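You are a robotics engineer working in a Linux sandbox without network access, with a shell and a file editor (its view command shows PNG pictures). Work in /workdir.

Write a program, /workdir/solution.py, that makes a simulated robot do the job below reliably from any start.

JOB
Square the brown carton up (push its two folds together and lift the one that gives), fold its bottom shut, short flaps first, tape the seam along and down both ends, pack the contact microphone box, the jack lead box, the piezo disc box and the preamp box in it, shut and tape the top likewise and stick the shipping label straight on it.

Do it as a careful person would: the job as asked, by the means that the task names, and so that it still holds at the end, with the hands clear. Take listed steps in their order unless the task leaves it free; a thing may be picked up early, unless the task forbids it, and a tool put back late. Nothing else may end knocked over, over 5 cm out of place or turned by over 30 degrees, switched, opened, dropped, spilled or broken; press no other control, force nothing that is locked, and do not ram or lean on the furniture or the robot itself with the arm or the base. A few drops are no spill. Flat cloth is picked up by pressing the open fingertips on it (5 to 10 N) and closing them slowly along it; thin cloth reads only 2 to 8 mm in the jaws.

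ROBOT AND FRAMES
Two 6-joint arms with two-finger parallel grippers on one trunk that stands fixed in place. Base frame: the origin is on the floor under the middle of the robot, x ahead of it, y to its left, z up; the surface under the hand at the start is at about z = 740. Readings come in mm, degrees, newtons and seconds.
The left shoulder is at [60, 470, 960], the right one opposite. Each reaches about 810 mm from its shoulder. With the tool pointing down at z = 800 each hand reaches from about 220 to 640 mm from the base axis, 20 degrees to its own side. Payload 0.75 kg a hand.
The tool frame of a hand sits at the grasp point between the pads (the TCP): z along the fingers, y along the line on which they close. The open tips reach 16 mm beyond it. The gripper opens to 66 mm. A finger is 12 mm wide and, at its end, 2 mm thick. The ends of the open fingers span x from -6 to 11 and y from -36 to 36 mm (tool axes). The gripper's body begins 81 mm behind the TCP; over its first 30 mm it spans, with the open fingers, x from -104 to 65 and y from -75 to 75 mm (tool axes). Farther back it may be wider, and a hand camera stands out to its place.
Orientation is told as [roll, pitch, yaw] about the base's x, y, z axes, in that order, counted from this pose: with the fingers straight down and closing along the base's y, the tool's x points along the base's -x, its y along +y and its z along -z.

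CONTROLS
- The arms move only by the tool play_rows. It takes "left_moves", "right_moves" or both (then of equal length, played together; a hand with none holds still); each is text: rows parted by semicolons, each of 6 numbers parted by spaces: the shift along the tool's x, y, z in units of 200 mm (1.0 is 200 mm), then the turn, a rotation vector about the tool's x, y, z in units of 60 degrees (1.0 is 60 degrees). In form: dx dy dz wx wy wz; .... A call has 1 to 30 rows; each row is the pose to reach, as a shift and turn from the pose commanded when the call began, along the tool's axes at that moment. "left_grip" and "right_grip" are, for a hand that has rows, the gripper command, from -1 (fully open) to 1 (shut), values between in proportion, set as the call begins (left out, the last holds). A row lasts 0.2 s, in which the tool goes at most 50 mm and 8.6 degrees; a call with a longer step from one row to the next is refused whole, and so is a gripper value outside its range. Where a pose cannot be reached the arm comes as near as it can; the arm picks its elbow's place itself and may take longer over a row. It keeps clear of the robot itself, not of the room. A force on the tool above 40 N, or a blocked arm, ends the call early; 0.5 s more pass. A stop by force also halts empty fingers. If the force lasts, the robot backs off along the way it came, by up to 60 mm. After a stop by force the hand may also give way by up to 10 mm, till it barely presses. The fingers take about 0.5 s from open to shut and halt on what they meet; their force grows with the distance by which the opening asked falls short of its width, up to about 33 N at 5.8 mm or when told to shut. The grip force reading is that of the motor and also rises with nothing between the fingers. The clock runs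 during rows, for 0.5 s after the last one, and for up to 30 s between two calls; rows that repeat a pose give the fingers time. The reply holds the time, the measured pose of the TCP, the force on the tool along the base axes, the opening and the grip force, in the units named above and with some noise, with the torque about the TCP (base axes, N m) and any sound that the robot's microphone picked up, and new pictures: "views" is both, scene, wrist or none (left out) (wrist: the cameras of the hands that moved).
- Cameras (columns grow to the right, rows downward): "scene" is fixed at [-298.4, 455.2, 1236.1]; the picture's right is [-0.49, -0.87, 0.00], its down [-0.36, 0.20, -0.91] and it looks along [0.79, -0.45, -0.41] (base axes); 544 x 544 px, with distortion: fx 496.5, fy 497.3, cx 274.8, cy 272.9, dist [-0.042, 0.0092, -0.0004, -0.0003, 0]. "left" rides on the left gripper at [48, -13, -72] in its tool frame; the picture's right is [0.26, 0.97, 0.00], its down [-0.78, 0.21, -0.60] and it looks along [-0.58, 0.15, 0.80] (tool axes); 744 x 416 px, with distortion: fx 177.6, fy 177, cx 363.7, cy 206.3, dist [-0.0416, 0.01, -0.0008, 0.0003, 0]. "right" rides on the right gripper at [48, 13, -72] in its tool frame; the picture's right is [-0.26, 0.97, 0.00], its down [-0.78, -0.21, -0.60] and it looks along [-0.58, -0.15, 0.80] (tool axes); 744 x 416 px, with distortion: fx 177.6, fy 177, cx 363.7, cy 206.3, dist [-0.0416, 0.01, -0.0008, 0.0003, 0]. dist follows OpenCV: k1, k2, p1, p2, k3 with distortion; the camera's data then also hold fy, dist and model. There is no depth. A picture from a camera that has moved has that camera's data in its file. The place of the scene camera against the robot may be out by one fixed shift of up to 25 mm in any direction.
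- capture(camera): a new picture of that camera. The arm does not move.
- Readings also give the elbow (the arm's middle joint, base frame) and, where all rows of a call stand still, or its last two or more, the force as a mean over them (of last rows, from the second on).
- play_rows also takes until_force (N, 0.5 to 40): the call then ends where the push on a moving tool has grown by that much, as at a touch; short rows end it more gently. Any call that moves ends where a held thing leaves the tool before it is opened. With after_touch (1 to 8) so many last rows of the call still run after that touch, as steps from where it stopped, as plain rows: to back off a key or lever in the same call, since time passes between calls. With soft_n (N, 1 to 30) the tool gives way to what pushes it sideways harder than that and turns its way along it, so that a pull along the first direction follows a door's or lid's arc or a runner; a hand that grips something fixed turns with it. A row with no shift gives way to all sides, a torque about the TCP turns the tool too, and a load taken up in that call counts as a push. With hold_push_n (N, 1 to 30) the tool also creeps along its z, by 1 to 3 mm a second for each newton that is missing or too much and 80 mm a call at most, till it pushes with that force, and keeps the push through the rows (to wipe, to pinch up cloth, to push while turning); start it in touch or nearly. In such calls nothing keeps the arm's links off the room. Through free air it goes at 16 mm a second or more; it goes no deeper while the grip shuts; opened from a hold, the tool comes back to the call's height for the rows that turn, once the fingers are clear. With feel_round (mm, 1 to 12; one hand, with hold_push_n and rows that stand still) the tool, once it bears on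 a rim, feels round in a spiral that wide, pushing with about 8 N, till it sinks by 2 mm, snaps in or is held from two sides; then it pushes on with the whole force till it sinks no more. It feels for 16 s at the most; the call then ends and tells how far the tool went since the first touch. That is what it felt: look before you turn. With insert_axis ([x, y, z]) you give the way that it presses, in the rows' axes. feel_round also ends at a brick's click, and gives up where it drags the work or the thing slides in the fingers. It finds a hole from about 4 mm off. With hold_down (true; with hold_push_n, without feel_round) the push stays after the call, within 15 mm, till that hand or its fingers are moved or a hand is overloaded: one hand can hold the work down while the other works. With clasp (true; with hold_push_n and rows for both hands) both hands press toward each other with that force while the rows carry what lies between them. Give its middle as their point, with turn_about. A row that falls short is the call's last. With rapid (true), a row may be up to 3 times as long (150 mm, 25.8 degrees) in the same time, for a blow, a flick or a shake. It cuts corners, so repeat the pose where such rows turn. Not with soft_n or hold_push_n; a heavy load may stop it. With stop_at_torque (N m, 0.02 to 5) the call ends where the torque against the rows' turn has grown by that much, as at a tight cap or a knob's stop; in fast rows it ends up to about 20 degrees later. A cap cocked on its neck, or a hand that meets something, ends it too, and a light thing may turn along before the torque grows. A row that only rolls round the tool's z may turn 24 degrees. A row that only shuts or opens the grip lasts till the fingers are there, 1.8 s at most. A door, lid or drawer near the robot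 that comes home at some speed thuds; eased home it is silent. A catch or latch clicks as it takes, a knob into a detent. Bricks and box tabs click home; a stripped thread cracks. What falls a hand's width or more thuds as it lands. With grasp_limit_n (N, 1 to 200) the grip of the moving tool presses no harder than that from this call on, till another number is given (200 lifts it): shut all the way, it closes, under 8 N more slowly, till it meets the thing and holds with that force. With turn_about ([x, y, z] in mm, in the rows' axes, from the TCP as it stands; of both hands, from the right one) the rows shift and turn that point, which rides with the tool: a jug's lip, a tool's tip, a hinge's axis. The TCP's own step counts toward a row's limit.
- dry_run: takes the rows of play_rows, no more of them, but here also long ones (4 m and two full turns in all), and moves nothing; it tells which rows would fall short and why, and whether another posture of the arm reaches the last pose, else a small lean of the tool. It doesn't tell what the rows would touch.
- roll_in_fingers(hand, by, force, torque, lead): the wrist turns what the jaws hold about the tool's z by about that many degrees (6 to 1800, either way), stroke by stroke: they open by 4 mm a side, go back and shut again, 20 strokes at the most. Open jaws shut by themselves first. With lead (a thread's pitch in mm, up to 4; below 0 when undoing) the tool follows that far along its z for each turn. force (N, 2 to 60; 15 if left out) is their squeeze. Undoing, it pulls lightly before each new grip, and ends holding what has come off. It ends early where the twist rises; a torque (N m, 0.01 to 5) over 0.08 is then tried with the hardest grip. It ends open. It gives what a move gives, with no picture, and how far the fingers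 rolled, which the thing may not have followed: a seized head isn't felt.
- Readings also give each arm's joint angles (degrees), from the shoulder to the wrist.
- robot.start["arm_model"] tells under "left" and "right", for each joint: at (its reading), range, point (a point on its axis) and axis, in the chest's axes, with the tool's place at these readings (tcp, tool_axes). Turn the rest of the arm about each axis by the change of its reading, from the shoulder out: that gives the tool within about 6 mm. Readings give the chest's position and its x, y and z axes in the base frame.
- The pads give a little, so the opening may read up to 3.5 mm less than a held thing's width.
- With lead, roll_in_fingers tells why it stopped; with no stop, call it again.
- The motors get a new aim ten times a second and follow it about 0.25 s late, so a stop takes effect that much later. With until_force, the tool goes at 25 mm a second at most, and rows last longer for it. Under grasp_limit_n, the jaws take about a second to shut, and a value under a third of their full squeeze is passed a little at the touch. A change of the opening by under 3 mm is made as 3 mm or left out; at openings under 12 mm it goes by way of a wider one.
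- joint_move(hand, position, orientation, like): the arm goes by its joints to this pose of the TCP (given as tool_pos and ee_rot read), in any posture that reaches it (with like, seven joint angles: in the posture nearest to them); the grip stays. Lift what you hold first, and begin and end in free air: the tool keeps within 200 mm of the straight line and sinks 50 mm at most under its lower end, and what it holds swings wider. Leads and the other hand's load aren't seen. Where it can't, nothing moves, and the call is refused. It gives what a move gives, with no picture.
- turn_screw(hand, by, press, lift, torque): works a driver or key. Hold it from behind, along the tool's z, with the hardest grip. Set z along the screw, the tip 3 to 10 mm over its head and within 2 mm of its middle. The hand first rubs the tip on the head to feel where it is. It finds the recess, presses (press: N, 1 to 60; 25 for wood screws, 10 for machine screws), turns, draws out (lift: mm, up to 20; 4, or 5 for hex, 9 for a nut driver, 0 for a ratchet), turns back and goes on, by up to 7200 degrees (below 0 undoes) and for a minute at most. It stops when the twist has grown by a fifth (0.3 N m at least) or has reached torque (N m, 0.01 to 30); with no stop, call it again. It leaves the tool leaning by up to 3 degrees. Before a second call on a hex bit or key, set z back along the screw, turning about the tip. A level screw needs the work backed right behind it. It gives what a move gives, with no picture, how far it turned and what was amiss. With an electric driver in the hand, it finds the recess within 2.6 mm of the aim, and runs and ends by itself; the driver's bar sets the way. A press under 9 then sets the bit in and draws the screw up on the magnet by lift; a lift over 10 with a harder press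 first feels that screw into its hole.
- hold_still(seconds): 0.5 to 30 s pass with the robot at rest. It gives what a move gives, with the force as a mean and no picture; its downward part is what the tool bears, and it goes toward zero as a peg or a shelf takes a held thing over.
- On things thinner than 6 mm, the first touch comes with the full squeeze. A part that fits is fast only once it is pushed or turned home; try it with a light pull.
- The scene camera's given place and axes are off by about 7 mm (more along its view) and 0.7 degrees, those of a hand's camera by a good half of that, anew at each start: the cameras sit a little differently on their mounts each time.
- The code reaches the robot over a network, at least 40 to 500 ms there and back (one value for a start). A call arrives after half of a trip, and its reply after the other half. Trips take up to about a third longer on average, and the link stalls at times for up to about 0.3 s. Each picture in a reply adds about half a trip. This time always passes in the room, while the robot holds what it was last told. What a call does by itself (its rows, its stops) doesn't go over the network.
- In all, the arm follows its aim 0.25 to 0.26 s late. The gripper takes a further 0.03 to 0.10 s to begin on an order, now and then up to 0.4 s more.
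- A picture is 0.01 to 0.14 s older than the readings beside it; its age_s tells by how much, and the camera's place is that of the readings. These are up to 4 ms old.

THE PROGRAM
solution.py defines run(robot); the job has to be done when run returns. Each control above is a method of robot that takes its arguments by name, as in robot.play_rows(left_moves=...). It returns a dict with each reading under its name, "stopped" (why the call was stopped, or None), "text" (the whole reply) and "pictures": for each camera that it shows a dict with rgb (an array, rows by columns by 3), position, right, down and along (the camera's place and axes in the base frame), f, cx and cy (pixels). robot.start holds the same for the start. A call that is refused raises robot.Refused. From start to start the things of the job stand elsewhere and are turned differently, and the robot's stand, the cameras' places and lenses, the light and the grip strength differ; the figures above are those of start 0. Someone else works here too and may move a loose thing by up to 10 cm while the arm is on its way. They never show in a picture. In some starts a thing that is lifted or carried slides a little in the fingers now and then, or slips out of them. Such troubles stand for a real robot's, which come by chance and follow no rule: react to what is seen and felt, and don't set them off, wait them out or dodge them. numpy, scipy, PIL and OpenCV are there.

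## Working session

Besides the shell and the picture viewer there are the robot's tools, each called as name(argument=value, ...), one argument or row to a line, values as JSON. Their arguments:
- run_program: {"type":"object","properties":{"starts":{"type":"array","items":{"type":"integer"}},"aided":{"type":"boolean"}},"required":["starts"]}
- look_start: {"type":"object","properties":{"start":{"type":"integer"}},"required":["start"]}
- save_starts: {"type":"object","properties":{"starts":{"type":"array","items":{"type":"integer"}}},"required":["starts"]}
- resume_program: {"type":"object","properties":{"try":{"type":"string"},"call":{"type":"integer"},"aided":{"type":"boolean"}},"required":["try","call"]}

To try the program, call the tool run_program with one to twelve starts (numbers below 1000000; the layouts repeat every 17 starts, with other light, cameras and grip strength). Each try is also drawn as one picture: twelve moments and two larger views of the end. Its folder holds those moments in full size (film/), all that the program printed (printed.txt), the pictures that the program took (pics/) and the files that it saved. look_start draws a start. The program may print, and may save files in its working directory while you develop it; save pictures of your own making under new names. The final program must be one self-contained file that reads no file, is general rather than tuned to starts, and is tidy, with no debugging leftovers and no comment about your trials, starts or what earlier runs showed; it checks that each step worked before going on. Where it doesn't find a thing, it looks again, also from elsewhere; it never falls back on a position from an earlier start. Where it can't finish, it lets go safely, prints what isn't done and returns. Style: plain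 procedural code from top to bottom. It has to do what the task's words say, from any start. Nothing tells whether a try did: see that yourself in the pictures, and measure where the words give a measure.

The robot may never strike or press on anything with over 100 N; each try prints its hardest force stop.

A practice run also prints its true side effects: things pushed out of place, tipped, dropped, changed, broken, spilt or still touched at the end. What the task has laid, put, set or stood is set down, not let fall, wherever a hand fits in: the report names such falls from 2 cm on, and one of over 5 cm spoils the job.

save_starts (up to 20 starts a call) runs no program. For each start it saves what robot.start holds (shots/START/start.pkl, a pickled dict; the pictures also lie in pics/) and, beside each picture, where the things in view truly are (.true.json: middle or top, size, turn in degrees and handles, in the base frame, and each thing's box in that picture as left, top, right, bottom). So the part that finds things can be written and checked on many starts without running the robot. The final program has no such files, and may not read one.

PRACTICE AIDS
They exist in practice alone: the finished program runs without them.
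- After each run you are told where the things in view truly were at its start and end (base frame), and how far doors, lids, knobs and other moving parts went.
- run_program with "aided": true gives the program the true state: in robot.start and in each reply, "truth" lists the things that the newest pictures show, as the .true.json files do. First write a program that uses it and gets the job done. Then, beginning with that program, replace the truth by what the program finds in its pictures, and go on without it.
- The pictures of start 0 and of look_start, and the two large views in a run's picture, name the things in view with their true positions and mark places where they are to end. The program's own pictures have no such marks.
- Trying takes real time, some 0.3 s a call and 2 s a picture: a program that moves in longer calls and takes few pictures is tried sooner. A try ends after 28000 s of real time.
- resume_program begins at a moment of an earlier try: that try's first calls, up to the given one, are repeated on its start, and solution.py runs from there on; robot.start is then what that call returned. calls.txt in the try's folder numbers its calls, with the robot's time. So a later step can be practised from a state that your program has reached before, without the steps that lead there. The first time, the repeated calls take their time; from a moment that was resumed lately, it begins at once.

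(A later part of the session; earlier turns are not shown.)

run_program(
  starts=[204,205,206,207,208,209,210,211,212,213,214,215],
)

```text
start 204: the program ran to its end; ended at 1307 s after 614 calls; force stops 0; side effects: none; picture: runs/106_start204/film.png
truly, at the start (base frame, mm): brown carton middle [424.0, 85.0, 742.0], turned -90.0 degrees; contact microphone box middle [418.0, 416.0, 767.0], turned 76.0 degrees; brown carton inside top [382.0, 85.0, 818.0], turned -90.0 degrees; jack lead box middle [453.0, 251.0, 764.0], turned -176.0 degrees; piezo disc box middle [603.0, 314.0, 762.0], turned 47.0 degrees; preamp box middle [312.0, 270.0, 766.0], turned 41.0 degrees; shipping label middle [427.0, -441.0, 815.0], turned -84.0 degrees; brown carton back bottom flap middle [338.0, -65.0, 751.0], turned to 0.0 degrees (shut 90.0, open 0.0); brown carton back wall middle [425.0, -65.0, 751.0], turned to 178.0 degrees (shut 90.0, open 0.0); brown carton front bottom flap middle [338.0, 85.0, 742.0], turned to 0.0 degrees (shut 90.0, open 0.0); brown carton back top flap middle [511.0, -65.0, 751.0], turned to 0.0 degrees (shut 90.0, open 0.0); brown carton left bottom flap middle [342.0, 115.0, 748.0], turned to 0.0 degrees (shut 90.0, open 0.0); brown carton left wall middle [424.0, 115.0, 748.0], turned to 2.0 degrees (shut 90.0, open 0.0); order board middle [442.0, 357.0, 744.0], turned -83.0 degrees; brown carton front top flap middle [511.0, 85.0, 742.0], turned to 0.0 degrees (shut 90.0, open 0.0); red tape gun middle [439.0, -264.0, 769.0], turned 8.0 degrees
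truly, at the end (base frame, mm): brown carton middle [433.0, 17.0, 790.0], turned -39.0 degrees; shipping label middle [361.0, -69.0, 840.0], turned 53.0 degrees; red tape gun middle [437.0, -267.0, 769.0], turned 7.0 degrees; label feeder middle [453.0, -438.0, 777.0], turned -84.0 degrees; order board middle [442.0, 357.0, 744.0], turned -83.0 degrees; brown carton back top flap middle [357.0, -70.0, 838.0], turned to 90.4 degrees (shut 90.0, open 0.0); brown carton back wall middle [333.0, -100.0, 790.0], turned to 88.3 degrees (shut 90.0, open 0.0); brown carton right top flap middle [437.0, -84.0, 831.0], turned to 95.0 degrees (shut 90.0, open 0.0); brown carton right wall middle [466.0, -109.0, 790.0], turned to 91.7 degrees (shut 90.0, open 0.0); brown carton front top flap middle [409.0, -13.0, 838.0], turned to 90.4 degrees (shut 90.0, open 0.0); brown carton left top flap middle [328.0, 0.0, 831.0], turned to 94.1 degrees (shut 90.0, open 0.0); brown carton left wall middle [299.0, 25.0, 790.0], turned to 91.7 degrees (shut 90.0, open 0.0)
truly, parts that move: brown carton back bottom flap turns from 90 (shut) to 0 (open) degrees: 0 at the start, -22.2 to 90.4 on the way, 90.1 at the end; brown carton back wall turns from 90 (shut) to 0 (open) degrees: 178 at the start, 45 to 178 on the way, 88.3 at the end; brown carton front bottom flap turns from 90 (shut) to 0 (open) degrees: 0 at the start, -1.5 to 90.4 on the way, 90.1 at the end; brown carton back top flap turns from 90 (shut) to 0 (open) degrees: 0 at the start, -53.2 to 90.5 on the way, 90.4 at the end; brown carton left bottom flap turns from 90 (shut) to 0 (open) degrees: 0 at the start, -0.1 to 153.2 on the way, 89.8 at the end; brown carton left wall turns from 90 (shut) to 0 (open) degrees: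 2 at the start, 2 to 135 on the way, 91.7 at the end; brown carton front top flap turns from 90 (shut) to 0 (open) degrees: 0 at the start, -50.5 to 90.5 on the way, 90.4 at the end; brown carton left top flap turns from 90 (shut) to 0 (open) degrees: 0 at the start, -1.2 to 156.5 on the way, 94.1 at the end
The carton is packed, taped and labelled.

start 205: the program ran to its end; ended at 1242 s after 637 calls; force stops 0; side effects: none; picture: runs/106_start205/film.png
truly, at the start (base frame, mm): brown carton middle [474.0, 35.0, 742.0], turned -90.0 degrees; contact microphone box middle [589.0, 403.0, 766.0], turned 26.0 degrees; brown carton inside top [432.0, 35.0, 818.0], turned -90.0 degrees; jack lead box middle [510.0, 260.0, 765.0], turned 84.0 degrees; piezo disc box middle [629.0, 251.0, 760.0], turned -130.0 degrees; preamp box middle [358.0, 365.0, 766.0], turned 18.0 degrees; shipping label middle [500.0, -476.0, 815.0], turned -92.0 degrees; order board middle [466.0, 313.0, 744.0], turned -99.0 degrees; brown carton back bottom flap middle [388.0, -115.0, 751.0], turned to 0.0 degrees (shut 90.0, open 0.0); brown carton back wall middle [475.0, -115.0, 751.0], turned to 178.0 degrees (shut 90.0, open 0.0); brown carton left bottom flap middle [392.0, 65.0, 748.0], turned to 0.0 degrees (shut 90.0, open 0.0); brown carton left wall middle [474.0, 65.0, 748.0], turned to 2.0 degrees (shut 90.0, open 0.0); brown carton front bottom flap middle [388.0, 35.0, 742.0], turned to 0.0 degrees (shut 90.0, open 0.0); brown carton left top flap middle [557.0, 65.0, 748.0], turned to 0.0 degrees (shut 90.0, open 0.0); brown carton back top flap middle [561.0, -115.0, 751.0], turned to 0.0 degrees (shut 90.0, open 0.0); red tape gun middle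 [478.0, -310.0, 769.0], turned 10.0 degrees
truly, at the end (base frame, mm): brown carton middle [436.0, 24.0, 790.0], turned -38.0 degrees; shipping label middle [367.0, -61.0, 840.0], turned 53.0 degrees; red tape gun middle [477.0, -311.0, 769.0], turned 10.0 degrees; order board middle [466.0, 313.0, 744.0], turned -99.0 degrees; brown carton back top flap middle [362.0, -64.0, 838.0], turned to 90.3 degrees (shut 90.0, open 0.0); brown carton back wall middle [338.0, -94.0, 790.0], turned to 88.7 degrees (shut 90.0, open 0.0); brown carton right top flap middle [442.0, -77.0, 834.0], turned to 90.9 degrees (shut 90.0, open 0.0); label feeder middle [526.0, -477.0, 777.0], turned -92.0 degrees; brown carton right wall middle [471.0, -101.0, 790.0], turned to 91.3 degrees (shut 90.0, open 0.0); brown carton front top flap middle [413.0, -5.0, 838.0], turned to 90.3 degrees (shut 90.0, open 0.0); brown carton left top flap middle [333.0, 7.0, 832.0], turned to 92.5 degrees (shut 90.0, open 0.0); brown carton left wall middle [303.0, 31.0, 790.0], turned to 91.3 degrees (shut 90.0, open 0.0)
truly, parts that move: brown carton back bottom flap turns from 90 (shut) to 0 (open) degrees: 0 at the start, -18 to 90.4 on the way, 90.2 at the end; brown carton back wall turns from 90 (shut) to 0 (open) degrees: 178 at the start, 45 to 178 on the way, 88.7 at the end; brown carton left bottom flap turns from 90 (shut) to 0 (open) degrees: 0 at the start, -0.1 to 151.2 on the way, 89.9 at the end; brown carton left wall turns from 90 (shut) to 0 (open) degrees: 2 at the start, 2 to 135 on the way, 91.3 at the end; brown carton front bottom flap turns from 90 (shut) to 0 (open) degrees: 0 at the start, -1.5 to 90.5 on the way, 90.2 at the end; brown carton left top flap turns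 from 90 (shut) to 0 (open) degrees: 0 at the start, -2.2 to 155 on the way, 92.5 at the end; brown carton back top flap turns from 90 (shut) to 0 (open) degrees: 0 at the start, -50.6 to 90.4 on the way, 90.3 at the end; brown carton front top flap turns from 90 (shut) to 0 (open) degrees: 0 at the start, -52 to 90.4 on the way, 90.3 at the end
The carton is packed, taped and labelled.

start 206: the program ran to its end; ended at 1222 s after 596 calls; force stops 0; side effects: none; picture: runs/106_start206/film.png
truly, at the start (base frame, mm): brown carton middle [475.0, 85.0, 742.0], turned -90.0 degrees; contact microphone box middle [626.0, 345.0, 767.0], turned 122.0 degrees; brown carton inside top [432.0, 85.0, 818.0], turned -90.0 degrees; jack lead box middle [378.0, 418.0, 765.0], turned 158.0 degrees; piezo disc box middle [503.0, 290.0, 763.0], turned -22.0 degrees; preamp box middle [370.0, 242.0, 762.0], turned 78.0 degrees; shipping label middle [504.0, -426.0, 815.0], turned -98.0 degrees; brown carton back bottom flap middle [388.0, -65.0, 751.0], turned to 0.0 degrees (shut 90.0, open 0.0); brown carton right bottom flap middle [392.0, -95.0, 744.0], turned to -0.0 degrees (shut 90.0, open 0.0); brown carton back wall middle [475.0, -65.0, 751.0], turned to 178.0 degrees (shut 90.0, open 0.0); order board middle [503.0, 354.0, 744.0], turned -93.0 degrees; brown carton front bottom flap middle [388.0, 85.0, 742.0], turned to 0.0 degrees (shut 90.0, open 0.0); brown carton left bottom flap middle [392.0, 115.0, 748.0], turned to 0.0 degrees (shut 90.0, open 0.0); brown carton back top flap middle [561.0, -65.0, 751.0], turned to 0.0 degrees (shut 90.0, open 0.0); brown carton left wall middle [475.0, 115.0, 748.0], turned to 2.0 degrees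 (shut 90.0, open 0.0); red tape gun middle [498.0, -258.0, 769.0], turned 6.0 degrees
truly, at the end (base frame, mm): brown carton middle [426.0, 25.0, 790.0], turned -40.0 degrees; shipping label middle [357.0, -60.0, 840.0], turned 51.0 degrees; red tape gun middle [497.0, -257.0, 769.0], turned 5.0 degrees; order board middle [503.0, 354.0, 744.0], turned -93.0 degrees; brown carton back top flap middle [354.0, -65.0, 838.0], turned to 90.4 degrees (shut 90.0, open 0.0); brown carton right top flap middle [430.0, -79.0, 832.0], turned to 93.7 degrees (shut 90.0, open 0.0); label feeder middle [530.0, -430.0, 777.0], turned -98.0 degrees; brown carton back wall middle [330.0, -94.0, 790.0], turned to 91.3 degrees (shut 90.0, open 0.0); brown carton right wall middle [460.0, -103.0, 790.0], turned to 88.7 degrees (shut 90.0, open 0.0); brown carton front top flap middle [402.0, -4.0, 838.0], turned to 90.4 degrees (shut 90.0, open 0.0); brown carton left top flap middle [326.0, 10.0, 832.0], turned to 92.9 degrees (shut 90.0, open 0.0); brown carton left wall middle [296.0, 34.0, 790.0], turned to 88.7 degrees (shut 90.0, open 0.0); brown carton front bottom flap middle [402.0, -4.0, 742.0], turned to 90.0 degrees (shut 90.0, open 0.0)
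truly, parts that move: brown carton back bottom flap turns from 90 (shut) to 0 (open) degrees: 0 at the start, -15.5 to 90.4 on the way, 90.2 at the end; brown carton right bottom flap turns from 90 (shut) to 0 (open) degrees: -0 at the start, -0.4 to 150.5 on the way, 89.7 at the end; brown carton back wall turns from 90 (shut) to 0 (open) degrees: 178 at the start, 45 to 178 on the way, 91.3 at the end; brown carton front bottom flap turns from 90 (shut) to 0 (open) degrees: 0 at the start, 0 to 90.5 on the way, 90 at the end; brown carton left bottom flap turns from 90 (shut) to 0 (open) degrees: 0 at the start, -0.5 to 154.6 on the way, 89.9 at the end; brown carton back top flap turns from 90 (shut) to 0 (open) degrees: 0 at the start, -53 to 90.5 on the way, 90.4 at the end; brown carton left wall turns from 90 (shut) to 0 (open) degrees: 2 at the start, 2 to 135 on the way, 88.7 at the end; brown carton left top flap turns from 90 (shut) to 0 (open) degrees: 0 at the start, -1.4 to 154.5 on the way, 92.9 at the end
The carton is packed, taped and labelled.

start 207: the program ran to its end; ended at 1373 s after 621 calls; force stops 0; side effects: none; picture: runs/106_start207/film.png
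truly, at the start (base frame, mm): brown carton middle [425.0, 85.0, 742.0], turned -90.0 degrees; contact microphone box middle [596.0, 409.0, 767.0], turned -77.0 degrees; brown carton inside top [382.0, 85.0, 818.0], turned -90.0 degrees; jack lead box middle [487.0, 449.0, 765.0], turned -171.0 degrees; piezo disc box middle [566.0, 288.0, 763.0], turned -48.0 degrees; preamp box middle [464.0, 299.0, 766.0], turned 98.0 degrees; shipping label middle [448.0, -424.0, 815.0], turned -102.0 degrees; brown carton back bottom flap middle [338.0, -65.0, 751.0], turned to 0.0 degrees (shut 90.0, open 0.0); brown carton back wall middle [425.0, -65.0, 751.0], turned to 178.0 degrees (shut 90.0, open 0.0); brown carton back top flap middle [511.0, -65.0, 751.0], turned to 0.0 degrees (shut 90.0, open 0.0); brown carton front bottom flap middle [338.0, 85.0, 742.0], turned to 0.0 degrees (shut 90.0, open 0.0); order board middle [464.0, 355.0, 744.0], turned -84.0 degrees; brown carton left bottom flap middle [342.0, 115.0, 748.0], turned to 0.0 degrees (shut 90.0, open 0.0); red tape gun middle [417.0, -259.0, 769.0], turned 11.0 degrees; brown carton left wall middle [425.0, 115.0, 748.0], turned to 2.0 degrees (shut 90.0, open 0.0); brown carton front top flap middle [511.0, 85.0, 742.0], turned to 0.0 degrees (shut 90.0, open 0.0)
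truly, at the end (base frame, mm): brown carton middle [433.0, 22.0, 790.0], turned -39.0 degrees; shipping label middle [363.0, -65.0, 840.0], turned 51.0 degrees; red tape gun middle [418.0, -260.0, 769.0], turned 10.0 degrees; label feeder middle [473.0, -429.0, 777.0], turned -102.0 degrees; order board middle [464.0, 355.0, 744.0], turned -84.0 degrees; brown carton back top flap middle [356.0, -64.0, 838.0], turned to 90.4 degrees (shut 90.0, open 0.0); brown carton back wall middle [332.0, -94.0, 790.0], turned to 88.0 degrees (shut 90.0, open 0.0); brown carton right top flap middle [437.0, -78.0, 831.0], turned to 94.8 degrees (shut 90.0, open 0.0); brown carton right wall middle [466.0, -103.0, 790.0], turned to 92.0 degrees (shut 90.0, open 0.0); brown carton front top flap middle [409.0, -7.0, 838.0], turned to 90.4 degrees (shut 90.0, open 0.0); brown carton left top flap middle [329.0, 7.0, 831.0], turned to 95.1 degrees (shut 90.0, open 0.0); brown carton left wall middle [300.0, 32.0, 790.0], turned to 92.0 degrees (shut 90.0, open 0.0)
truly, parts that move: brown carton back bottom flap turns from 90 (shut) to 0 (open) degrees: 0 at the start, -22.7 to 90.4 on the way, 90.1 at the end; brown carton back wall turns from 90 (shut) to 0 (open) degrees: 178 at the start, 45 to 178 on the way, 88 at the end; brown carton back top flap turns from 90 (shut) to 0 (open) degrees: 0 at the start, -53.3 to 90.5 on the way, 90.4 at the end; brown carton front bottom flap turns from 90 (shut) to 0 (open) degrees: 0 at the start, -1.5 to 90.4 on the way, 90.1 at the end; brown carton left bottom flap turns from 90 (shut) to 0 (open) degrees: 0 at the start, 0 to 151.4 on the way, 89.8 at the end; brown carton left wall turns from 90 (shut) to 0 (open) degrees: 2 at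 the start, 2 to 135 on the way, 92 at the end; brown carton front top flap turns from 90 (shut) to 0 (open) degrees: 0 at the start, -52.9 to 90.5 on the way, 90.4 at the end; brown carton left top flap turns from 90 (shut) to 0 (open) degrees: 0 at the start, -1.4 to 157 on the way, 95.1 at the end
The carton is packed, taped and labelled.

start 208: the program ran to its end; ended at 1176 s after 612 calls; force stops 0; side effects: none; picture: runs/106_start208/film.png
truly, at the start (base frame, mm): brown carton middle [424.0, 85.0, 742.0], turned -90.0 degrees; contact microphone box middle [535.0, 447.0, 767.0], turned 92.0 degrees; brown carton inside top [382.0, 85.0, 818.0], turned -90.0 degrees; jack lead box middle [384.0, 455.0, 765.0], turned 76.0 degrees; piezo disc box middle [552.0, 275.0, 763.0], turned -151.0 degrees; preamp box middle [358.0, 351.0, 766.0], turned -29.0 degrees; shipping label middle [426.0, -417.0, 815.0], turned -87.0 degrees; brown carton back bottom flap middle [338.0, -65.0, 751.0], turned to 0.0 degrees (shut 90.0, open 0.0); brown carton front bottom flap middle [338.0, 85.0, 742.0], turned to 0.0 degrees (shut 90.0, open 0.0); brown carton left bottom flap middle [342.0, 115.0, 748.0], turned to 0.0 degrees (shut 90.0, open 0.0); brown carton back wall middle [425.0, -65.0, 751.0], turned to 178.0 degrees (shut 90.0, open 0.0); brown carton left wall middle [424.0, 115.0, 748.0], turned to 2.0 degrees (shut 90.0, open 0.0); order board middle [426.0, 363.0, 744.0], turned -93.0 degrees; brown carton back top flap middle [511.0, -65.0, 751.0], turned to 0.0 degrees (shut 90.0, open 0.0); brown carton front top flap middle [511.0, 85.0, 742.0], turned to 0.0 degrees (shut 90.0, open 0.0); brown carton left top flap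 middle [507.0, 115.0, 748.0], turned to 0.0 degrees (shut 90.0, open 0.0)
truly, at the end (base frame, mm): brown carton middle [430.0, 17.0, 790.0], turned -41.0 degrees; shipping label middle [357.0, -69.0, 840.0], turned 50.0 degrees; label feeder middle [451.0, -415.0, 777.0], turned -87.0 degrees; order board middle [426.0, 363.0, 744.0], turned -93.0 degrees; red tape gun middle [435.0, -261.0, 769.0], turned 11.0 degrees; brown carton back top flap middle [351.0, -68.0, 838.0], turned to 90.4 degrees (shut 90.0, open 0.0); brown carton right top flap middle [431.0, -84.0, 833.0], turned to 92.1 degrees (shut 90.0, open 0.0); brown carton back wall middle [326.0, -97.0, 790.0], turned to 88.1 degrees (shut 90.0, open 0.0); brown carton right wall middle [459.0, -110.0, 790.0], turned to 91.9 degrees (shut 90.0, open 0.0); brown carton left top flap middle [325.0, 4.0, 831.0], turned to 94.6 degrees (shut 90.0, open 0.0); brown carton front top flap middle [405.0, -12.0, 838.0], turned to 90.3 degrees (shut 90.0, open 0.0); brown carton left wall middle [297.0, 29.0, 790.0], turned to 91.9 degrees (shut 90.0, open 0.0)
truly, parts that move: brown carton back bottom flap turns from 90 (shut) to 0 (open) degrees: 0 at the start, -13.5 to 90.3 on the way, 90.1 at the end; brown carton front bottom flap turns from 90 (shut) to 0 (open) degrees: 0 at the start, -1.5 to 90.3 on the way, 90 at the end; brown carton left bottom flap turns from 90 (shut) to 0 (open) degrees: 0 at the start, -0.1 to 152.8 on the way, 89.7 at the end; brown carton back wall turns from 90 (shut) to 0 (open) degrees: 178 at the start, 45 to 178 on the way, 88.1 at the end; brown carton left wall turns from 90 (shut) to 0 (open) degrees: 2 at the start, 2 to 135 on the way, 91.9 at the end;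 brown carton back top flap turns from 90 (shut) to 0 (open) degrees: 0 at the start, -54.3 to 90.5 on the way, 90.4 at the end; brown carton front top flap turns from 90 (shut) to 0 (open) degrees: 0 at the start, -55.3 to 90.4 on the way, 90.3 at the end; brown carton left top flap turns from 90 (shut) to 0 (open) degrees: 0 at the start, -1.4 to 166.7 on the way, 94.6 at the end
The carton is packed, taped and labelled.

start 209: the program ran to its end; ended at 1249 s after 643 calls; force stops 0; side effects: none; picture: runs/106_start209/film.png
truly, at the start (base frame, mm): brown carton middle [425.0, 85.0, 742.0], turned -90.0 degrees; contact microphone box middle [535.0, 412.0, 767.0], turned -105.0 degrees; brown carton inside top [382.0, 85.0, 818.0], turned -90.0 degrees; jack lead box middle [349.0, 453.0, 763.0], turned 117.0 degrees; piezo disc box middle [431.0, 240.0, 762.0], turned -80.0 degrees; preamp box middle [400.0, 323.0, 766.0], turned -79.0 degrees; shipping label middle [445.0, -431.0, 815.0], turned -95.0 degrees; order board middle [439.0, 347.0, 744.0], turned -88.0 degrees; brown carton back bottom flap middle [338.0, -65.0, 751.0], turned to 0.0 degrees (shut 90.0, open 0.0); brown carton back wall middle [425.0, -65.0, 751.0], turned to 178.0 degrees (shut 90.0, open 0.0); brown carton front bottom flap middle [338.0, 85.0, 742.0], turned to 0.0 degrees (shut 90.0, open 0.0); brown carton left bottom flap middle [342.0, 115.0, 748.0], turned to 0.0 degrees (shut 90.0, open 0.0); brown carton left wall middle [425.0, 115.0, 748.0], turned to 2.0 degrees (shut 90.0, open 0.0); brown carton back top flap middle [511.0, -65.0, 751.0], turned to 0.0 degrees (shut 90.0, open 0.0); brown carton left top flap middle [507.0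, 115.0, 748.0], turned to 0.0 degrees (shut 90.0, open 0.0); red tape gun middle [445.0, -257.0, 769.0], turned 6.0 degrees
truly, at the end (base frame, mm): brown carton middle [431.0, 21.0, 790.0], turned -38.0 degrees; shipping label middle [363.0, -66.0, 840.0], turned 52.0 degrees; order board middle [439.0, 347.0, 744.0], turned -88.0 degrees; red tape gun middle [446.0, -257.0, 769.0], turned 5.0 degrees; label feeder middle [471.0, -433.0, 777.0], turned -95.0 degrees; brown carton back top flap middle [359.0, -69.0, 838.0], turned to 90.6 degrees (shut 90.0, open 0.0); brown carton back wall middle [335.0, -99.0, 790.0], turned to 90.0 degrees (shut 90.0, open 0.0); brown carton right top flap middle [437.0, -82.0, 831.0], turned to 94.6 degrees (shut 90.0, open 0.0); brown carton right wall middle [467.0, -106.0, 790.0], turned to 90.0 degrees (shut 90.0, open 0.0); brown carton front top flap middle [407.0, -9.0, 838.0], turned to 90.6 degrees (shut 90.0, open 0.0); brown carton left top flap middle [329.0, 4.0, 831.0], turned to 95.3 degrees (shut 90.0, open 0.0); brown carton left wall middle [299.0, 27.0, 790.0], turned to 90.0 degrees (shut 90.0, open 0.0)
truly, parts that move: brown carton back bottom flap turns from 90 (shut) to 0 (open) degrees: 0 at the start, -18.1 to 90.7 on the way, 90.2 at the end; brown carton back wall turns from 90 (shut) to 0 (open) degrees: 178 at the start, 45 to 178 on the way, 90 at the end; brown carton front bottom flap turns from 90 (shut) to 0 (open) degrees: 0 at the start, -1.5 to 90.8 on the way, 90.2 at the end; brown carton left bottom flap turns from 90 (shut) to 0 (open) degrees: 0 at the start, -0.2 to 156.8 on the way, 89.9 at the end; brown carton left wall turns from 90 (shut) to 0 (open) degrees: 2 at the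 start, 2 to 135 on the way, 90 at the end; brown carton back top flap turns from 90 (shut) to 0 (open) degrees: 0 at the start, -51.2 to 90.7 on the way, 90.6 at the end; brown carton left top flap turns from 90 (shut) to 0 (open) degrees: 0 at the start, -2.1 to 157.8 on the way, 95.3 at the end; brown carton front top flap turns from 90 (shut) to 0 (open) degrees: 0 at the start, -50.2 to 90.7 on the way, 90.6 at the end
The carton is packed, taped and labelled.

start 210: the program ran to its end; ended at 1147 s after 628 calls; force stops 0; side effects: none; picture: runs/106_start210/film.png
truly, at the start (base frame, mm): contact microphone box middle [520.0, 455.0, 763.0], turned 92.0 degrees; brown carton inside top [382.0, 85.0, 818.0], turned -90.0 degrees; jack lead box middle [394.0, 381.0, 765.0], turned 175.0 degrees; piezo disc box middle [557.0, 289.0, 763.0], turned -170.0 degrees; preamp box middle [310.0, 347.0, 766.0], turned 160.0 degrees; shipping label middle [437.0, -427.0, 815.0], turned -81.0 degrees; brown carton back bottom flap middle [338.0, -65.0, 751.0], turned to 0.0 degrees (shut 90.0, open 0.0); brown carton back wall middle [425.0, -65.0, 751.0], turned to 178.0 degrees (shut 90.0, open 0.0); order board middle [452.0, 339.0, 744.0], turned -96.0 degrees; brown carton front bottom flap middle [338.0, 85.0, 742.0], turned to 0.0 degrees (shut 90.0, open 0.0); brown carton back top flap middle [511.0, -65.0, 751.0], turned to 0.0 degrees (shut 90.0, open 0.0); brown carton left bottom flap middle [342.0, 115.0, 748.0], turned to 0.0 degrees (shut 90.0, open 0.0); brown carton left wall middle [425.0, 115.0, 748.0], turned to 2.0 degrees (shut 90.0, open 0.0); red tape gun middle [434.0, -250.0, 769.0], turned 9.0 degrees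; brown carton front top flap middle [511.0, 85.0, 742.0], turned to 0.0 degrees (shut 90.0, open 0.0); brown carton left top flap middle [507.0, 115.0, 748.0], turned to 0.0 degrees (shut 90.0, open 0.0)
truly, at the end (base frame, mm): brown carton middle [431.0, 19.0, 790.0], turned -39.0 degrees; shipping label middle [363.0, -69.0, 840.0], turned 52.0 degrees; label feeder middle [462.0, -423.0, 777.0], turned -81.0 degrees; red tape gun middle [436.0, -250.0, 769.0], turned 7.0 degrees; order board middle [452.0, 339.0, 744.0], turned -96.0 degrees; brown carton back top flap middle [353.0, -67.0, 838.0], turned to 90.3 degrees (shut 90.0, open 0.0); brown carton right top flap middle [434.0, -81.0, 833.0], turned to 91.1 degrees (shut 90.0, open 0.0); brown carton back wall middle [329.0, -97.0, 790.0], turned to 87.9 degrees (shut 90.0, open 0.0); brown carton right wall middle [463.0, -106.0, 790.0], turned to 92.1 degrees (shut 90.0, open 0.0); brown carton front top flap middle [407.0, -11.0, 838.0], turned to 90.3 degrees (shut 90.0, open 0.0); brown carton left top flap middle [326.0, 3.0, 834.0], turned to 90.6 degrees (shut 90.0, open 0.0); brown carton left wall middle [297.0, 29.0, 790.0], turned to 92.1 degrees (shut 90.0, open 0.0)
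truly, parts that move: brown carton back bottom flap turns from 90 (shut) to 0 (open) degrees: 0 at the start, -17.4 to 90.4 on the way, 90.2 at the end; brown carton back wall turns from 90 (shut) to 0 (open) degrees: 178 at the start, 45.1 to 178 on the way, 87.9 at the end; brown carton front bottom flap turns from 90 (shut) to 0 (open) degrees: 0 at the start, -1.5 to 90.3 on the way, 90.1 at the end; brown carton back top flap turns from 90 (shut) to 0 (open) degrees: 0 at the start, -54.3 to 90.4 on the way, 90.3 at the end; brown carton left bottom flap turns from 90 (shut) to 0 (open) degrees: 0 at the start, 0 to 151.5 on the way, 89.8 at the end; brown carton left wall turns from 90 (shut) to 0 (open) degrees: 2 at the start, 2 to 134.9 on the way, 92.1 at the end; brown carton front top flap turns from 90 (shut) to 0 (open) degrees: 0 at the start, -54.6 to 90.4 on the way, 90.3 at the end; brown carton left top flap turns from 90 (shut) to 0 (open) degrees: 0 at the start, -2.2 to 152.2 on the way, 90.6 at the end
The carton is packed, taped and labelled.

start 211: the program ran to its end; ended at 1318 s after 601 calls; force stops 0; side effects: none; picture: runs/106_start211/film.png
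truly, at the start (base frame, mm): brown carton middle [474.0, 35.0, 742.0], turned -90.0 degrees; contact microphone box middle [598.0, 330.0, 767.0], turned -19.0 degrees; brown carton inside top [432.0, 35.0, 818.0], turned -90.0 degrees; jack lead box middle [465.0, 425.0, 763.0], turned -5.0 degrees; piezo disc box middle [575.0, 224.0, 761.0], turned 105.0 degrees; preamp box middle [399.0, 298.0, 766.0], turned 124.0 degrees; shipping label middle [481.0, -467.0, 815.0], turned -92.0 degrees; brown carton back bottom flap middle [388.0, -115.0, 751.0], turned to 0.0 degrees (shut 90.0, open 0.0); brown carton back wall middle [475.0, -115.0, 751.0], turned to 178.0 degrees (shut 90.0, open 0.0); brown carton front bottom flap middle [388.0, 35.0, 742.0], turned to 0.0 degrees (shut 90.0, open 0.0); brown carton left bottom flap middle [392.0, 65.0, 748.0], turned to 0.0 degrees (shut 90.0, open 0.0); brown carton left wall middle [474.0, 65.0, 748.0], turned to 2.0 degrees (shut 90.0, open 0.0); brown carton back top flap middle [561.0, -115.0, 751.0], turned to 0.0 degrees (shut 90.0, open 0.0); brown carton front top flap middle [561.0, 35.0, 742.0], turned to 0.0 degrees (shut 90.0, open 0.0); red tape gun middle [495.0, -315.0, 769.0], turned 10.0 degrees; order board middle [490.0, 316.0, 744.0], turned -77.0 degrees
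truly, at the end (base frame, mm): brown carton middle [430.0, 22.0, 790.0], turned -41.0 degrees; shipping label middle [363.0, -64.0, 840.0], turned 50.0 degrees; red tape gun middle [497.0, -311.0, 769.0], turned 6.0 degrees; order board middle [490.0, 316.0, 744.0], turned -77.0 degrees; brown carton back top flap middle [356.0, -66.0, 838.0], turned to 90.6 degrees (shut 90.0, open 0.0); label feeder middle [507.0, -468.0, 777.0], turned -92.0 degrees; brown carton right top flap middle [432.0, -82.0, 831.0], turned to 95.4 degrees (shut 90.0, open 0.0); brown carton back wall middle [331.0, -95.0, 790.0], turned to 90.6 degrees (shut 90.0, open 0.0); brown carton right wall middle [461.0, -106.0, 790.0], turned to 89.4 degrees (shut 90.0, open 0.0); brown carton left top flap middle [329.0, 9.0, 831.0], turned to 95.2 degrees (shut 90.0, open 0.0); brown carton left wall middle [300.0, 34.0, 790.0], turned to 89.4 degrees (shut 90.0, open 0.0); brown carton front top flap middle [405.0, -7.0, 838.0], turned to 90.6 degrees (shut 90.0, open 0.0)
truly, parts that move: brown carton back bottom flap turns from 90 (shut) to 0 (open) degrees: 0 at the start, -23.1 to 90.4 on the way, 90.1 at the end; brown carton back wall turns from 90 (shut) to 0 (open) degrees: 178 at the start, 45 to 178 on the way, 90.6 at the end; brown carton front bottom flap turns from 90 (shut) to 0 (open) degrees: 0 at the start, -1.5 to 90.4 on the way, 90.1 at the end; brown carton left bottom flap turns from 90 (shut) to 0 (open) degrees: 0 at the start, -0.3 to 154.1 on the way, 89.8 at the end; brown carton left wall turns from 90 (shut) to 0 (open) degrees: 2 at the start, 2 to 135 on the way, 89.4 at the end; brown carton back top flap turns from 90 (shut) to 0 (open) degrees: 0 at the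 start, -52.5 to 90.7 on the way, 90.6 at the end; brown carton front top flap turns from 90 (shut) to 0 (open) degrees: 0 at the start, -54.2 to 90.7 on the way, 90.6 at the end; brown carton left top flap turns from 90 (shut) to 0 (open) degrees: 0 at the start, -1.8 to 157.3 on the way, 95.2 at the end
The carton is packed, taped and labelled.

start 212: the program ran to its end; ended at 1199 s after 586 calls; force stops 0; side effects: none; picture: runs/106_start212/film.png
truly, at the start (base frame, mm): brown carton middle [425.0, 85.0, 742.0], turned -90.0 degrees; contact microphone box middle [528.0, 354.0, 767.0], turned 68.0 degrees; brown carton inside top [382.0, 85.0, 818.0], turned -90.0 degrees; jack lead box middle [383.0, 460.0, 765.0], turned 69.0 degrees; piezo disc box middle [608.0, 440.0, 759.0], turned 90.0 degrees; preamp box middle [375.0, 281.0, 766.0], turned -155.0 degrees; shipping label middle [420.0, -433.0, 815.0], turned -94.0 degrees; brown carton back bottom flap middle [338.0, -65.0, 751.0], turned to 0.0 degrees (shut 90.0, open 0.0); brown carton back wall middle [425.0, -65.0, 751.0], turned to 178.0 degrees (shut 90.0, open 0.0); brown carton right bottom flap middle [342.0, -95.0, 744.0], turned to -0.0 degrees (shut 90.0, open 0.0); brown carton front bottom flap middle [338.0, 85.0, 742.0], turned to 0.0 degrees (shut 90.0, open 0.0); brown carton left bottom flap middle [342.0, 115.0, 748.0], turned to 0.0 degrees (shut 90.0, open 0.0); brown carton left wall middle [425.0, 115.0, 748.0], turned to 2.0 degrees (shut 90.0, open 0.0); brown carton back top flap middle [511.0, -65.0, 751.0], turned to 0.0 degrees (shut 90.0, open 0.0); brown carton front top flap middle [511.0, 85.0, 742.0], turned to 0.0 degrees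 (shut 90.0, open 0.0); brown carton left top flap middle [507.0, 115.0, 748.0], turned to 0.0 degrees (shut 90.0, open 0.0)
truly, at the end (base frame, mm): brown carton middle [426.0, 13.0, 790.0], turned -40.0 degrees; shipping label middle [349.0, -69.0, 840.0], turned 51.0 degrees; red tape gun middle [431.0, -273.0, 769.0], turned 6.0 degrees; label feeder middle [446.0, -435.0, 777.0], turned -94.0 degrees; order board middle [443.0, 350.0, 744.0], turned -103.0 degrees; brown carton back top flap middle [348.0, -73.0, 838.0], turned to 90.3 degrees (shut 90.0, open 0.0); brown carton right top flap middle [428.0, -88.0, 834.0], turned to 90.2 degrees (shut 90.0, open 0.0); brown carton back wall middle [324.0, -102.0, 790.0], turned to 88.3 degrees (shut 90.0, open 0.0); brown carton right wall middle [456.0, -113.0, 790.0], turned to 91.7 degrees (shut 90.0, open 0.0); brown carton front top flap middle [401.0, -16.0, 838.0], turned to 90.3 degrees (shut 90.0, open 0.0); brown carton back bottom flap middle [348.0, -73.0, 742.0], turned to 90.0 degrees (shut 90.0, open 0.0); brown carton left top flap middle [321.0, -1.0, 833.0], turned to 92.3 degrees (shut 90.0, open 0.0); brown carton left wall middle [293.0, 24.0, 790.0], turned to 91.7 degrees (shut 90.0, open 0.0); brown carton front bottom flap middle [401.0, -16.0, 742.0], turned to 90.0 degrees (shut 90.0, open 0.0)
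truly, parts that move: brown carton back bottom flap turns from 90 (shut) to 0 (open) degrees: 0 at the start, -22.5 to 90.5 on the way, 90 at the end; brown carton back wall turns from 90 (shut) to 0 (open) degrees: 178 at the start, 45 to 178 on the way, 88.3 at the end; brown carton right bottom flap turns from 90 (shut) to 0 (open) degrees: -0 at the start, -0.5 to 154.9 on the way, 89.7 at the end; brown carton front bottom flap turns from 90 (shut) to 0 (open) degrees: 0 at the start, -1.4 to 90.5 on the way, 90 at the end; brown carton left bottom flap turns from 90 (shut) to 0 (open) degrees: 0 at the start, 0 to 153.8 on the way, 89.9 at the end; brown carton left wall turns from 90 (shut) to 0 (open) degrees: 2 at the start, 2 to 135 on the way, 91.7 at the end; brown carton back top flap turns from 90 (shut) to 0 (open) degrees: 0 at the start, -54.4 to 90.4 on the way, 90.3 at the end; brown carton front top flap turns from 90 (shut) to 0 (open) degrees: 0 at the start, -55.3 to 90.4 on the way, 90.3 at the end
The carton is packed, taped and labelled.

start 213: the program ran to its end; ended at 1273 s after 638 calls; force stops 0; side effects: none; picture: runs/106_start213/film.png
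truly, at the start (base frame, mm): brown carton middle [425.0, 85.0, 742.0], turned -90.0 degrees; contact microphone box middle [522.0, 292.0, 767.0], turned 2.0 degrees; brown carton inside top [382.0, 85.0, 818.0], turned -90.0 degrees; jack lead box middle [392.0, 330.0, 765.0], turned 94.0 degrees; piezo disc box middle [564.0, 463.0, 759.0], turned -120.0 degrees; preamp box middle [292.0, 337.0, 766.0], turned 13.0 degrees; shipping label middle [414.0, -435.0, 815.0], turned -72.0 degrees; brown carton back bottom flap middle [338.0, -65.0, 751.0], turned to 0.0 degrees (shut 90.0, open 0.0); brown carton front bottom flap middle [338.0, 85.0, 742.0], turned to 0.0 degrees (shut 90.0, open 0.0); brown carton left bottom flap middle [342.0, 115.0, 748.0], turned to 0.0 degrees (shut 90.0, open 0.0); brown carton back wall middle [425.0, -65.0, 751.0], turned to 178.0 degrees (shut 90.0, open 0.0); brown carton left wall middle [425.0, 115.0, 748.0], turned to 2.0 degrees (shut 90.0, open 0.0); brown carton back top flap middle [511.0, -65.0, 751.0], turned to 0.0 degrees (shut 90.0, open 0.0); order board middle [433.0, 352.0, 744.0], turned -97.0 degrees; brown carton front top flap middle [511.0, 85.0, 742.0], turned to 0.0 degrees (shut 90.0, open 0.0); brown carton left top flap middle [507.0, 115.0, 748.0], turned to 0.0 degrees (shut 90.0, open 0.0)
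truly, at the end (base frame, mm): brown carton middle [428.0, 19.0, 790.0], turned -40.0 degrees; shipping label middle [351.0, -63.0, 840.0], turned 50.0 degrees; label feeder middle [438.0, -427.0, 777.0], turned -72.0 degrees; red tape gun middle [445.0, -287.0, 769.0], turned 7.0 degrees; order board middle [433.0, 352.0, 744.0], turned -97.0 degrees; brown carton back top flap middle [354.0, -70.0, 838.0], turned to 90.5 degrees (shut 90.0, open 0.0); brown carton right top flap middle [430.0, -85.0, 832.0], turned to 93.8 degrees (shut 90.0, open 0.0); brown carton back wall middle [329.0, -99.0, 790.0], turned to 90.6 degrees (shut 90.0, open 0.0); brown carton right wall middle [459.0, -109.0, 790.0], turned to 89.4 degrees (shut 90.0, open 0.0); brown carton left top flap middle [326.0, 5.0, 831.0], turned to 94.6 degrees (shut 90.0, open 0.0); brown carton front top flap middle [403.0, -10.0, 838.0], turned to 90.6 degrees (shut 90.0, open 0.0); brown carton left wall middle [297.0, 29.0, 790.0], turned to 89.4 degrees (shut 90.0, open 0.0)
truly, parts that move: brown carton back bottom flap turns from 90 (shut) to 0 (open) degrees: 0 at the start, -10.8 to 90.5 on the way, 90.1 at the end; brown carton front bottom flap turns from 90 (shut) to 0 (open) degrees: 0 at the start, -0.7 to 90.5 on the way, 90.1 at the end; brown carton left bottom flap turns from 90 (shut) to 0 (open) degrees: 0 at the start, -0.2 to 152.2 on the way, 89.8 at the end; brown carton back wall turns from 90 (shut) to 0 (open) degrees: 178 at the start, 45 to 178 on the way, 90.6 at the end; brown carton left wall turns from 90 (shut) to 0 (open) degrees: 2 at the start, 2 to 135 on the way, 89.4 at the end; brown carton back top flap turns from 90 (shut) to 0 (open) degrees: 0 at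 the start, -52.8 to 90.7 on the way, 90.5 at the end; brown carton front top flap turns from 90 (shut) to 0 (open) degrees: 0 at the start, -53.5 to 90.7 on the way, 90.6 at the end; brown carton left top flap turns from 90 (shut) to 0 (open) degrees: 0 at the start, -1.4 to 156.8 on the way, 94.6 at the end
The carton is packed, taped and labelled.

start 214: the program ran to its end; ended at 1318 s after 631 calls; force stops 0; side effects: none; picture: runs/106_start214/film.png
truly, at the start (base frame, mm): brown carton middle [425.0, -15.0, 742.0], turned -90.0 degrees; contact microphone box middle [393.0, 276.0, 767.0], turned -123.0 degrees; brown carton inside top [382.0, -15.0, 818.0], turned -90.0 degrees; jack lead box middle [429.0, 400.0, 762.0], turned -75.0 degrees; piezo disc box middle [526.0, 189.0, 763.0], turned 155.0 degrees; preamp box middle [357.0, 180.0, 765.0], turned 8.0 degrees; shipping label middle [453.0, -523.0, 815.0], turned -86.0 degrees; order board middle [432.0, 271.0, 744.0], turned -106.0 degrees; brown carton back bottom flap middle [338.0, -165.0, 751.0], turned to 0.0 degrees (shut 90.0, open 0.0); brown carton front bottom flap middle [338.0, -15.0, 742.0], turned to 0.0 degrees (shut 90.0, open 0.0); brown carton left bottom flap middle [342.0, 15.0, 748.0], turned to 0.0 degrees (shut 90.0, open 0.0); brown carton back wall middle [425.0, -165.0, 751.0], turned to 178.0 degrees (shut 90.0, open 0.0); brown carton left wall middle [425.0, 15.0, 748.0], turned to 2.0 degrees (shut 90.0, open 0.0); brown carton left top flap middle [507.0, 15.0, 748.0], turned to 0.0 degrees (shut 90.0, open 0.0); brown carton back top flap middle [511.0, -165.0, 751.0], turned to 0.0 degrees (shut 90.0, open 0.0); brown carton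 front top flap middle [511.0, -15.0, 742.0], turned to 0.0 degrees (shut 90.0, open 0.0)
truly, at the end (base frame, mm): brown carton middle [426.0, 18.0, 790.0], turned -39.0 degrees; shipping label middle [358.0, -69.0, 840.0], turned 53.0 degrees; red tape gun middle [446.0, -360.0, 769.0], turned 4.0 degrees; order board middle [432.0, 271.0, 744.0], turned -106.0 degrees; brown carton back top flap middle [350.0, -69.0, 838.0], turned to 90.4 degrees (shut 90.0, open 0.0); brown carton right top flap middle [430.0, -82.0, 832.0], turned to 93.5 degrees (shut 90.0, open 0.0); brown carton back wall middle [326.0, -98.0, 790.0], turned to 88.3 degrees (shut 90.0, open 0.0); label feeder middle [479.0, -521.0, 777.0], turned -86.0 degrees; brown carton right wall middle [459.0, -107.0, 790.0], turned to 91.7 degrees (shut 90.0, open 0.0); brown carton front top flap middle [402.0, -11.0, 838.0], turned to 90.4 degrees (shut 90.0, open 0.0); brown carton left top flap middle [321.0, 2.0, 832.0], turned to 93.9 degrees (shut 90.0, open 0.0); brown carton left wall middle [292.0, 27.0, 790.0], turned to 91.7 degrees (shut 90.0, open 0.0)
truly, parts that move: brown carton back bottom flap turns from 90 (shut) to 0 (open) degrees: 0 at the start, -11.9 to 90.4 on the way, 90.1 at the end; brown carton front bottom flap turns from 90 (shut) to 0 (open) degrees: 0 at the start, -0.7 to 90.3 on the way, 90 at the end; brown carton left bottom flap turns from 90 (shut) to 0 (open) degrees: 0 at the start, -0.6 to 150.8 on the way, 89.7 at the end; brown carton back wall turns from 90 (shut) to 0 (open) degrees: 178 at the start, 45 to 178 on the way, 88.3 at the end; brown carton left wall turns from 90 (shut) to 0 (open) degrees: 2 at the start, 2 to 135 on the way, 91.7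 at the end; brown carton left top flap turns from 90 (shut) to 0 (open) degrees: 0 at the start, -1.4 to 156.4 on the way, 93.9 at the end; brown carton back top flap turns from 90 (shut) to 0 (open) degrees: 0 at the start, -53.8 to 90.5 on the way, 90.4 at the end; brown carton front top flap turns from 90 (shut) to 0 (open) degrees: 0 at the start, -55.5 to 90.5 on the way, 90.4 at the end
The carton is packed, taped and labelled.

start 215: the program ran to its end; ended at 1787 s after 961 calls; force stops 0; side effects: none; picture: runs/106_start215/film.png
truly, at the start (base frame, mm): brown carton middle [425.0, -15.0, 742.0], turned -90.0 degrees; contact microphone box middle [569.0, 289.0, 767.0], turned 34.0 degrees; brown carton inside top [382.0, -15.0, 818.0], turned -90.0 degrees; jack lead box middle [399.0, 316.0, 765.0], turned -99.0 degrees; piezo disc box middle [532.0, 163.0, 763.0], turned 10.0 degrees; preamp box middle [399.0, 230.0, 766.0], turned -67.0 degrees; shipping label middle [428.0, -527.0, 815.0], turned -97.0 degrees; order board middle [452.0, 248.0, 744.0], turned -81.0 degrees; brown carton left bottom flap middle [342.0, 15.0, 748.0], turned to 0.0 degrees (shut 90.0, open 0.0); brown carton left wall middle [425.0, 15.0, 748.0], turned to 2.0 degrees (shut 90.0, open 0.0); brown carton front bottom flap middle [338.0, -15.0, 742.0], turned to 0.0 degrees (shut 90.0, open 0.0); brown carton left top flap middle [507.0, 15.0, 748.0], turned to 0.0 degrees (shut 90.0, open 0.0); brown carton back bottom flap middle [338.0, -165.0, 751.0], turned to 0.0 degrees (shut 90.0, open 0.0); brown carton front top flap middle [511.0, -15.0, 742.0], turned to 0.0 degrees (shut 90.0, open 0.0); brown carton back wall middle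 [425.0, -165.0, 751.0], turned to 178.0 degrees (shut 90.0, open 0.0); brown carton back top flap middle [511.0, -165.0, 751.0], turned to 0.0 degrees (shut 90.0, open 0.0)
truly, at the end (base frame, mm): brown carton middle [424.0, 17.0, 790.0], turned -40.0 degrees; shipping label middle [350.0, -66.0, 840.0], turned 52.0 degrees; red tape gun middle [443.0, -367.0, 769.0], turned 9.0 degrees; order board middle [452.0, 248.0, 744.0], turned -81.0 degrees; brown carton back top flap middle [348.0, -69.0, 838.0], turned to 90.5 degrees (shut 90.0, open 0.0); brown carton right top flap middle [427.0, -84.0, 832.0], turned to 93.9 degrees (shut 90.0, open 0.0); brown carton back wall middle [323.0, -98.0, 790.0], turned to 89.0 degrees (shut 90.0, open 0.0); label feeder middle [454.0, -530.0, 777.0], turned -97.0 degrees; brown carton right wall middle [455.0, -110.0, 790.0], turned to 91.0 degrees (shut 90.0, open 0.0); brown carton front top flap middle [400.0, -12.0, 838.0], turned to 90.4 degrees (shut 90.0, open 0.0); brown carton left top flap middle [321.0, 3.0, 831.0], turned to 94.0 degrees (shut 90.0, open 0.0); brown carton left wall middle [292.0, 28.0, 790.0], turned to 91.0 degrees (shut 90.0, open 0.0)
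truly, parts that move: brown carton left bottom flap turns from 90 (shut) to 0 (open) degrees: 0 at the start, -0.5 to 148.5 on the way, 89.8 at the end; brown carton left wall turns from 90 (shut) to 0 (open) degrees: 2 at the start, 2 to 135 on the way, 91 at the end; brown carton front bottom flap turns from 90 (shut) to 0 (open) degrees: 0 at the start, -1.5 to 90.4 on the way, 90.1 at the end; brown carton left top flap turns from 90 (shut) to 0 (open) degrees: 0 at the start, -2.8 to 155.7 on the way, 94 at the end; brown carton back bottom flap turns from 90 (shut) to 0 (open) degrees: 0 at the start, -19 to 90.4 on the way, 90.1 at the end; brown carton front top flap turns from 90 (shut) to 0 (open) degrees: 0 at the start, -53.5 to 90.5 on the way, 90.4 at the end; brown carton back wall turns from 90 (shut) to 0 (open) degrees: 178 at the start, 45 to 178 on the way, 89 at the end; brown carton back top flap turns from 90 (shut) to 0 (open) degrees: 0 at the start, -52.4 to 90.6 on the way, 90.5 at the end
The carton is packed, taped and labelled.
```

View /workdir/runs/106_start215/film.png

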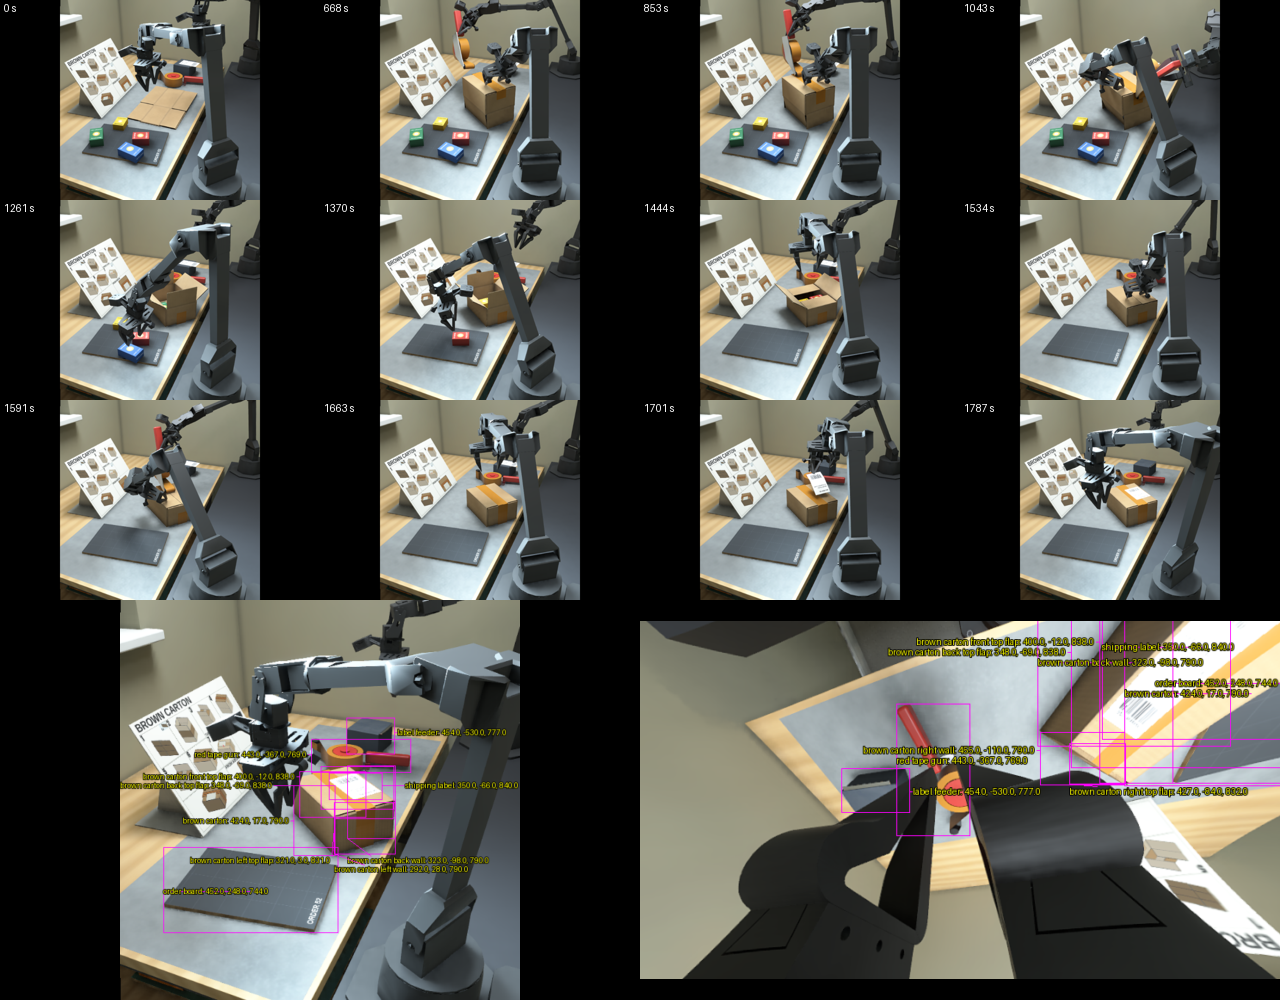

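```bash
cd /workdir; cp solution.py solution_106.py; ls runs/106_start215 runs/106_start215/film; cat runs/106_start215/printed.txt; ls runs/106_start204/pics | grep png | tr '\n' ' ' | sed 's/.png//g' | cut -c1-3000; echo; cat runs/106_start204/pics/008_left.json; cat dev/ends.py
```

```text
runs/106_start215:
calls.txt
film
film.png
pics
printed.txt
solution.py

runs/106_start215/film:
00_0s.png
01_668s.png
02_853s.png
03_1043s.png
04_1261s.png
05_1370s.png
06_1444s.png
07_1534s.png
08_1591s.png
09_1663s.png
10_1701s.png
11_1787s.png
The carton is packed, taped and labelled.
000_left 000_right 000_scene 005_scene 007_left 008_right 013_left 014_right 018_left 019_right 022_left 023_right 026_left 027_right 032_left 033_right 036_left 037_right 040_left 041_right 046_left 047_right 052_left 053_right 060_left 061_right 063_left 064_right 067_left 068_right 069_scene 072_left 073_right 074_scene 088_left 089_right 090_scene 095_right 096_scene 110_left 111_right 112_scene 116_left 117_right 118_scene 129_left 130_right 131_scene 137_left 138_right 140_scene 152_left 153_right 154_scene 160_left 161_right 162_scene 183_right 184_scene 186_right 187_scene 191_right 192_scene 197_right 198_scene 199_scene 205_right 206_scene 211_right 212_scene 214_scene 229_right 230_scene 240_scene 244_scene 249_scene 273_left 274_right 275_scene 278_left 279_right 280_scene 286_left 287_right 288_scene 298_left 299_right 300_scene 307_left 308_right 309_scene 320_left 321_right 322_scene 326_left 327_scene 329_left 330_scene 341_left 342_right 343_right 344_scene 353_left 354_right 356_left 357_scene 359_left 360_scene 368_left 369_right 370_right 371_scene 377_left 378_right 380_left 381_scene 383_left 384_scene 393_left 394_right 395_right 396_scene 405_left 406_right 408_left 409_scene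 411_left 412_scene 421_left 422_right 423_right 424_scene 431_left 432_right 435_left 436_right 437_scene 441_left 442_right 443_scene 451_left 452_right 453_scene 459_left 460_right 461_scene 469_left 470_right 471_scene 476_left 477_right 478_scene 503_right 504_scene 506_right 507_scene 512_right 513_scene 518_right 519_scene 520_scene 527_right 528_scene 530_scene 543_right 544_scene 553_scene 557_scene 562_scene 583_left 584_right 585_scene 587_left 588_right 589_scene 591_left 592_right 593_scene 596_right 597_scene 610_left 611_scene 612_left 613_scene 645_left 646_right 647_scene 

import sys, glob, cv2, numpy as np
rows = []
for d in sorted(glob.glob("/workdir/runs/%s*/ends.jpg" % sys.argv[1])):
    im = cv2.imread(d); h = 240; n = im.shape[0] // h
    tiles = [im[h * r:h * r + h, 360 * c + 70:360 * c + 290] for r in (0, n - 1) for c in (0, 2)]
    t = cv2.resize(np.hstack(tiles), None, fx=0.62, fy=0.62, interpolation=cv2.INTER_AREA)
    cv2.putText(t, d.split("/")[3][9:], (2, 14), 0, 0.5, (255, 0, 255), 2); rows.append(t)
while len(rows) % 2: rows.append(rows[0] * 0)
cv2.imwrite("/workdir/v/m.png", np.vstack([np.hstack([a, a[:, :8] * 0, b]) for a, b in zip(rows[::2], rows[1::2])]))cat: runs/106_start204/pics/008_left.json: No such file or directory
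```

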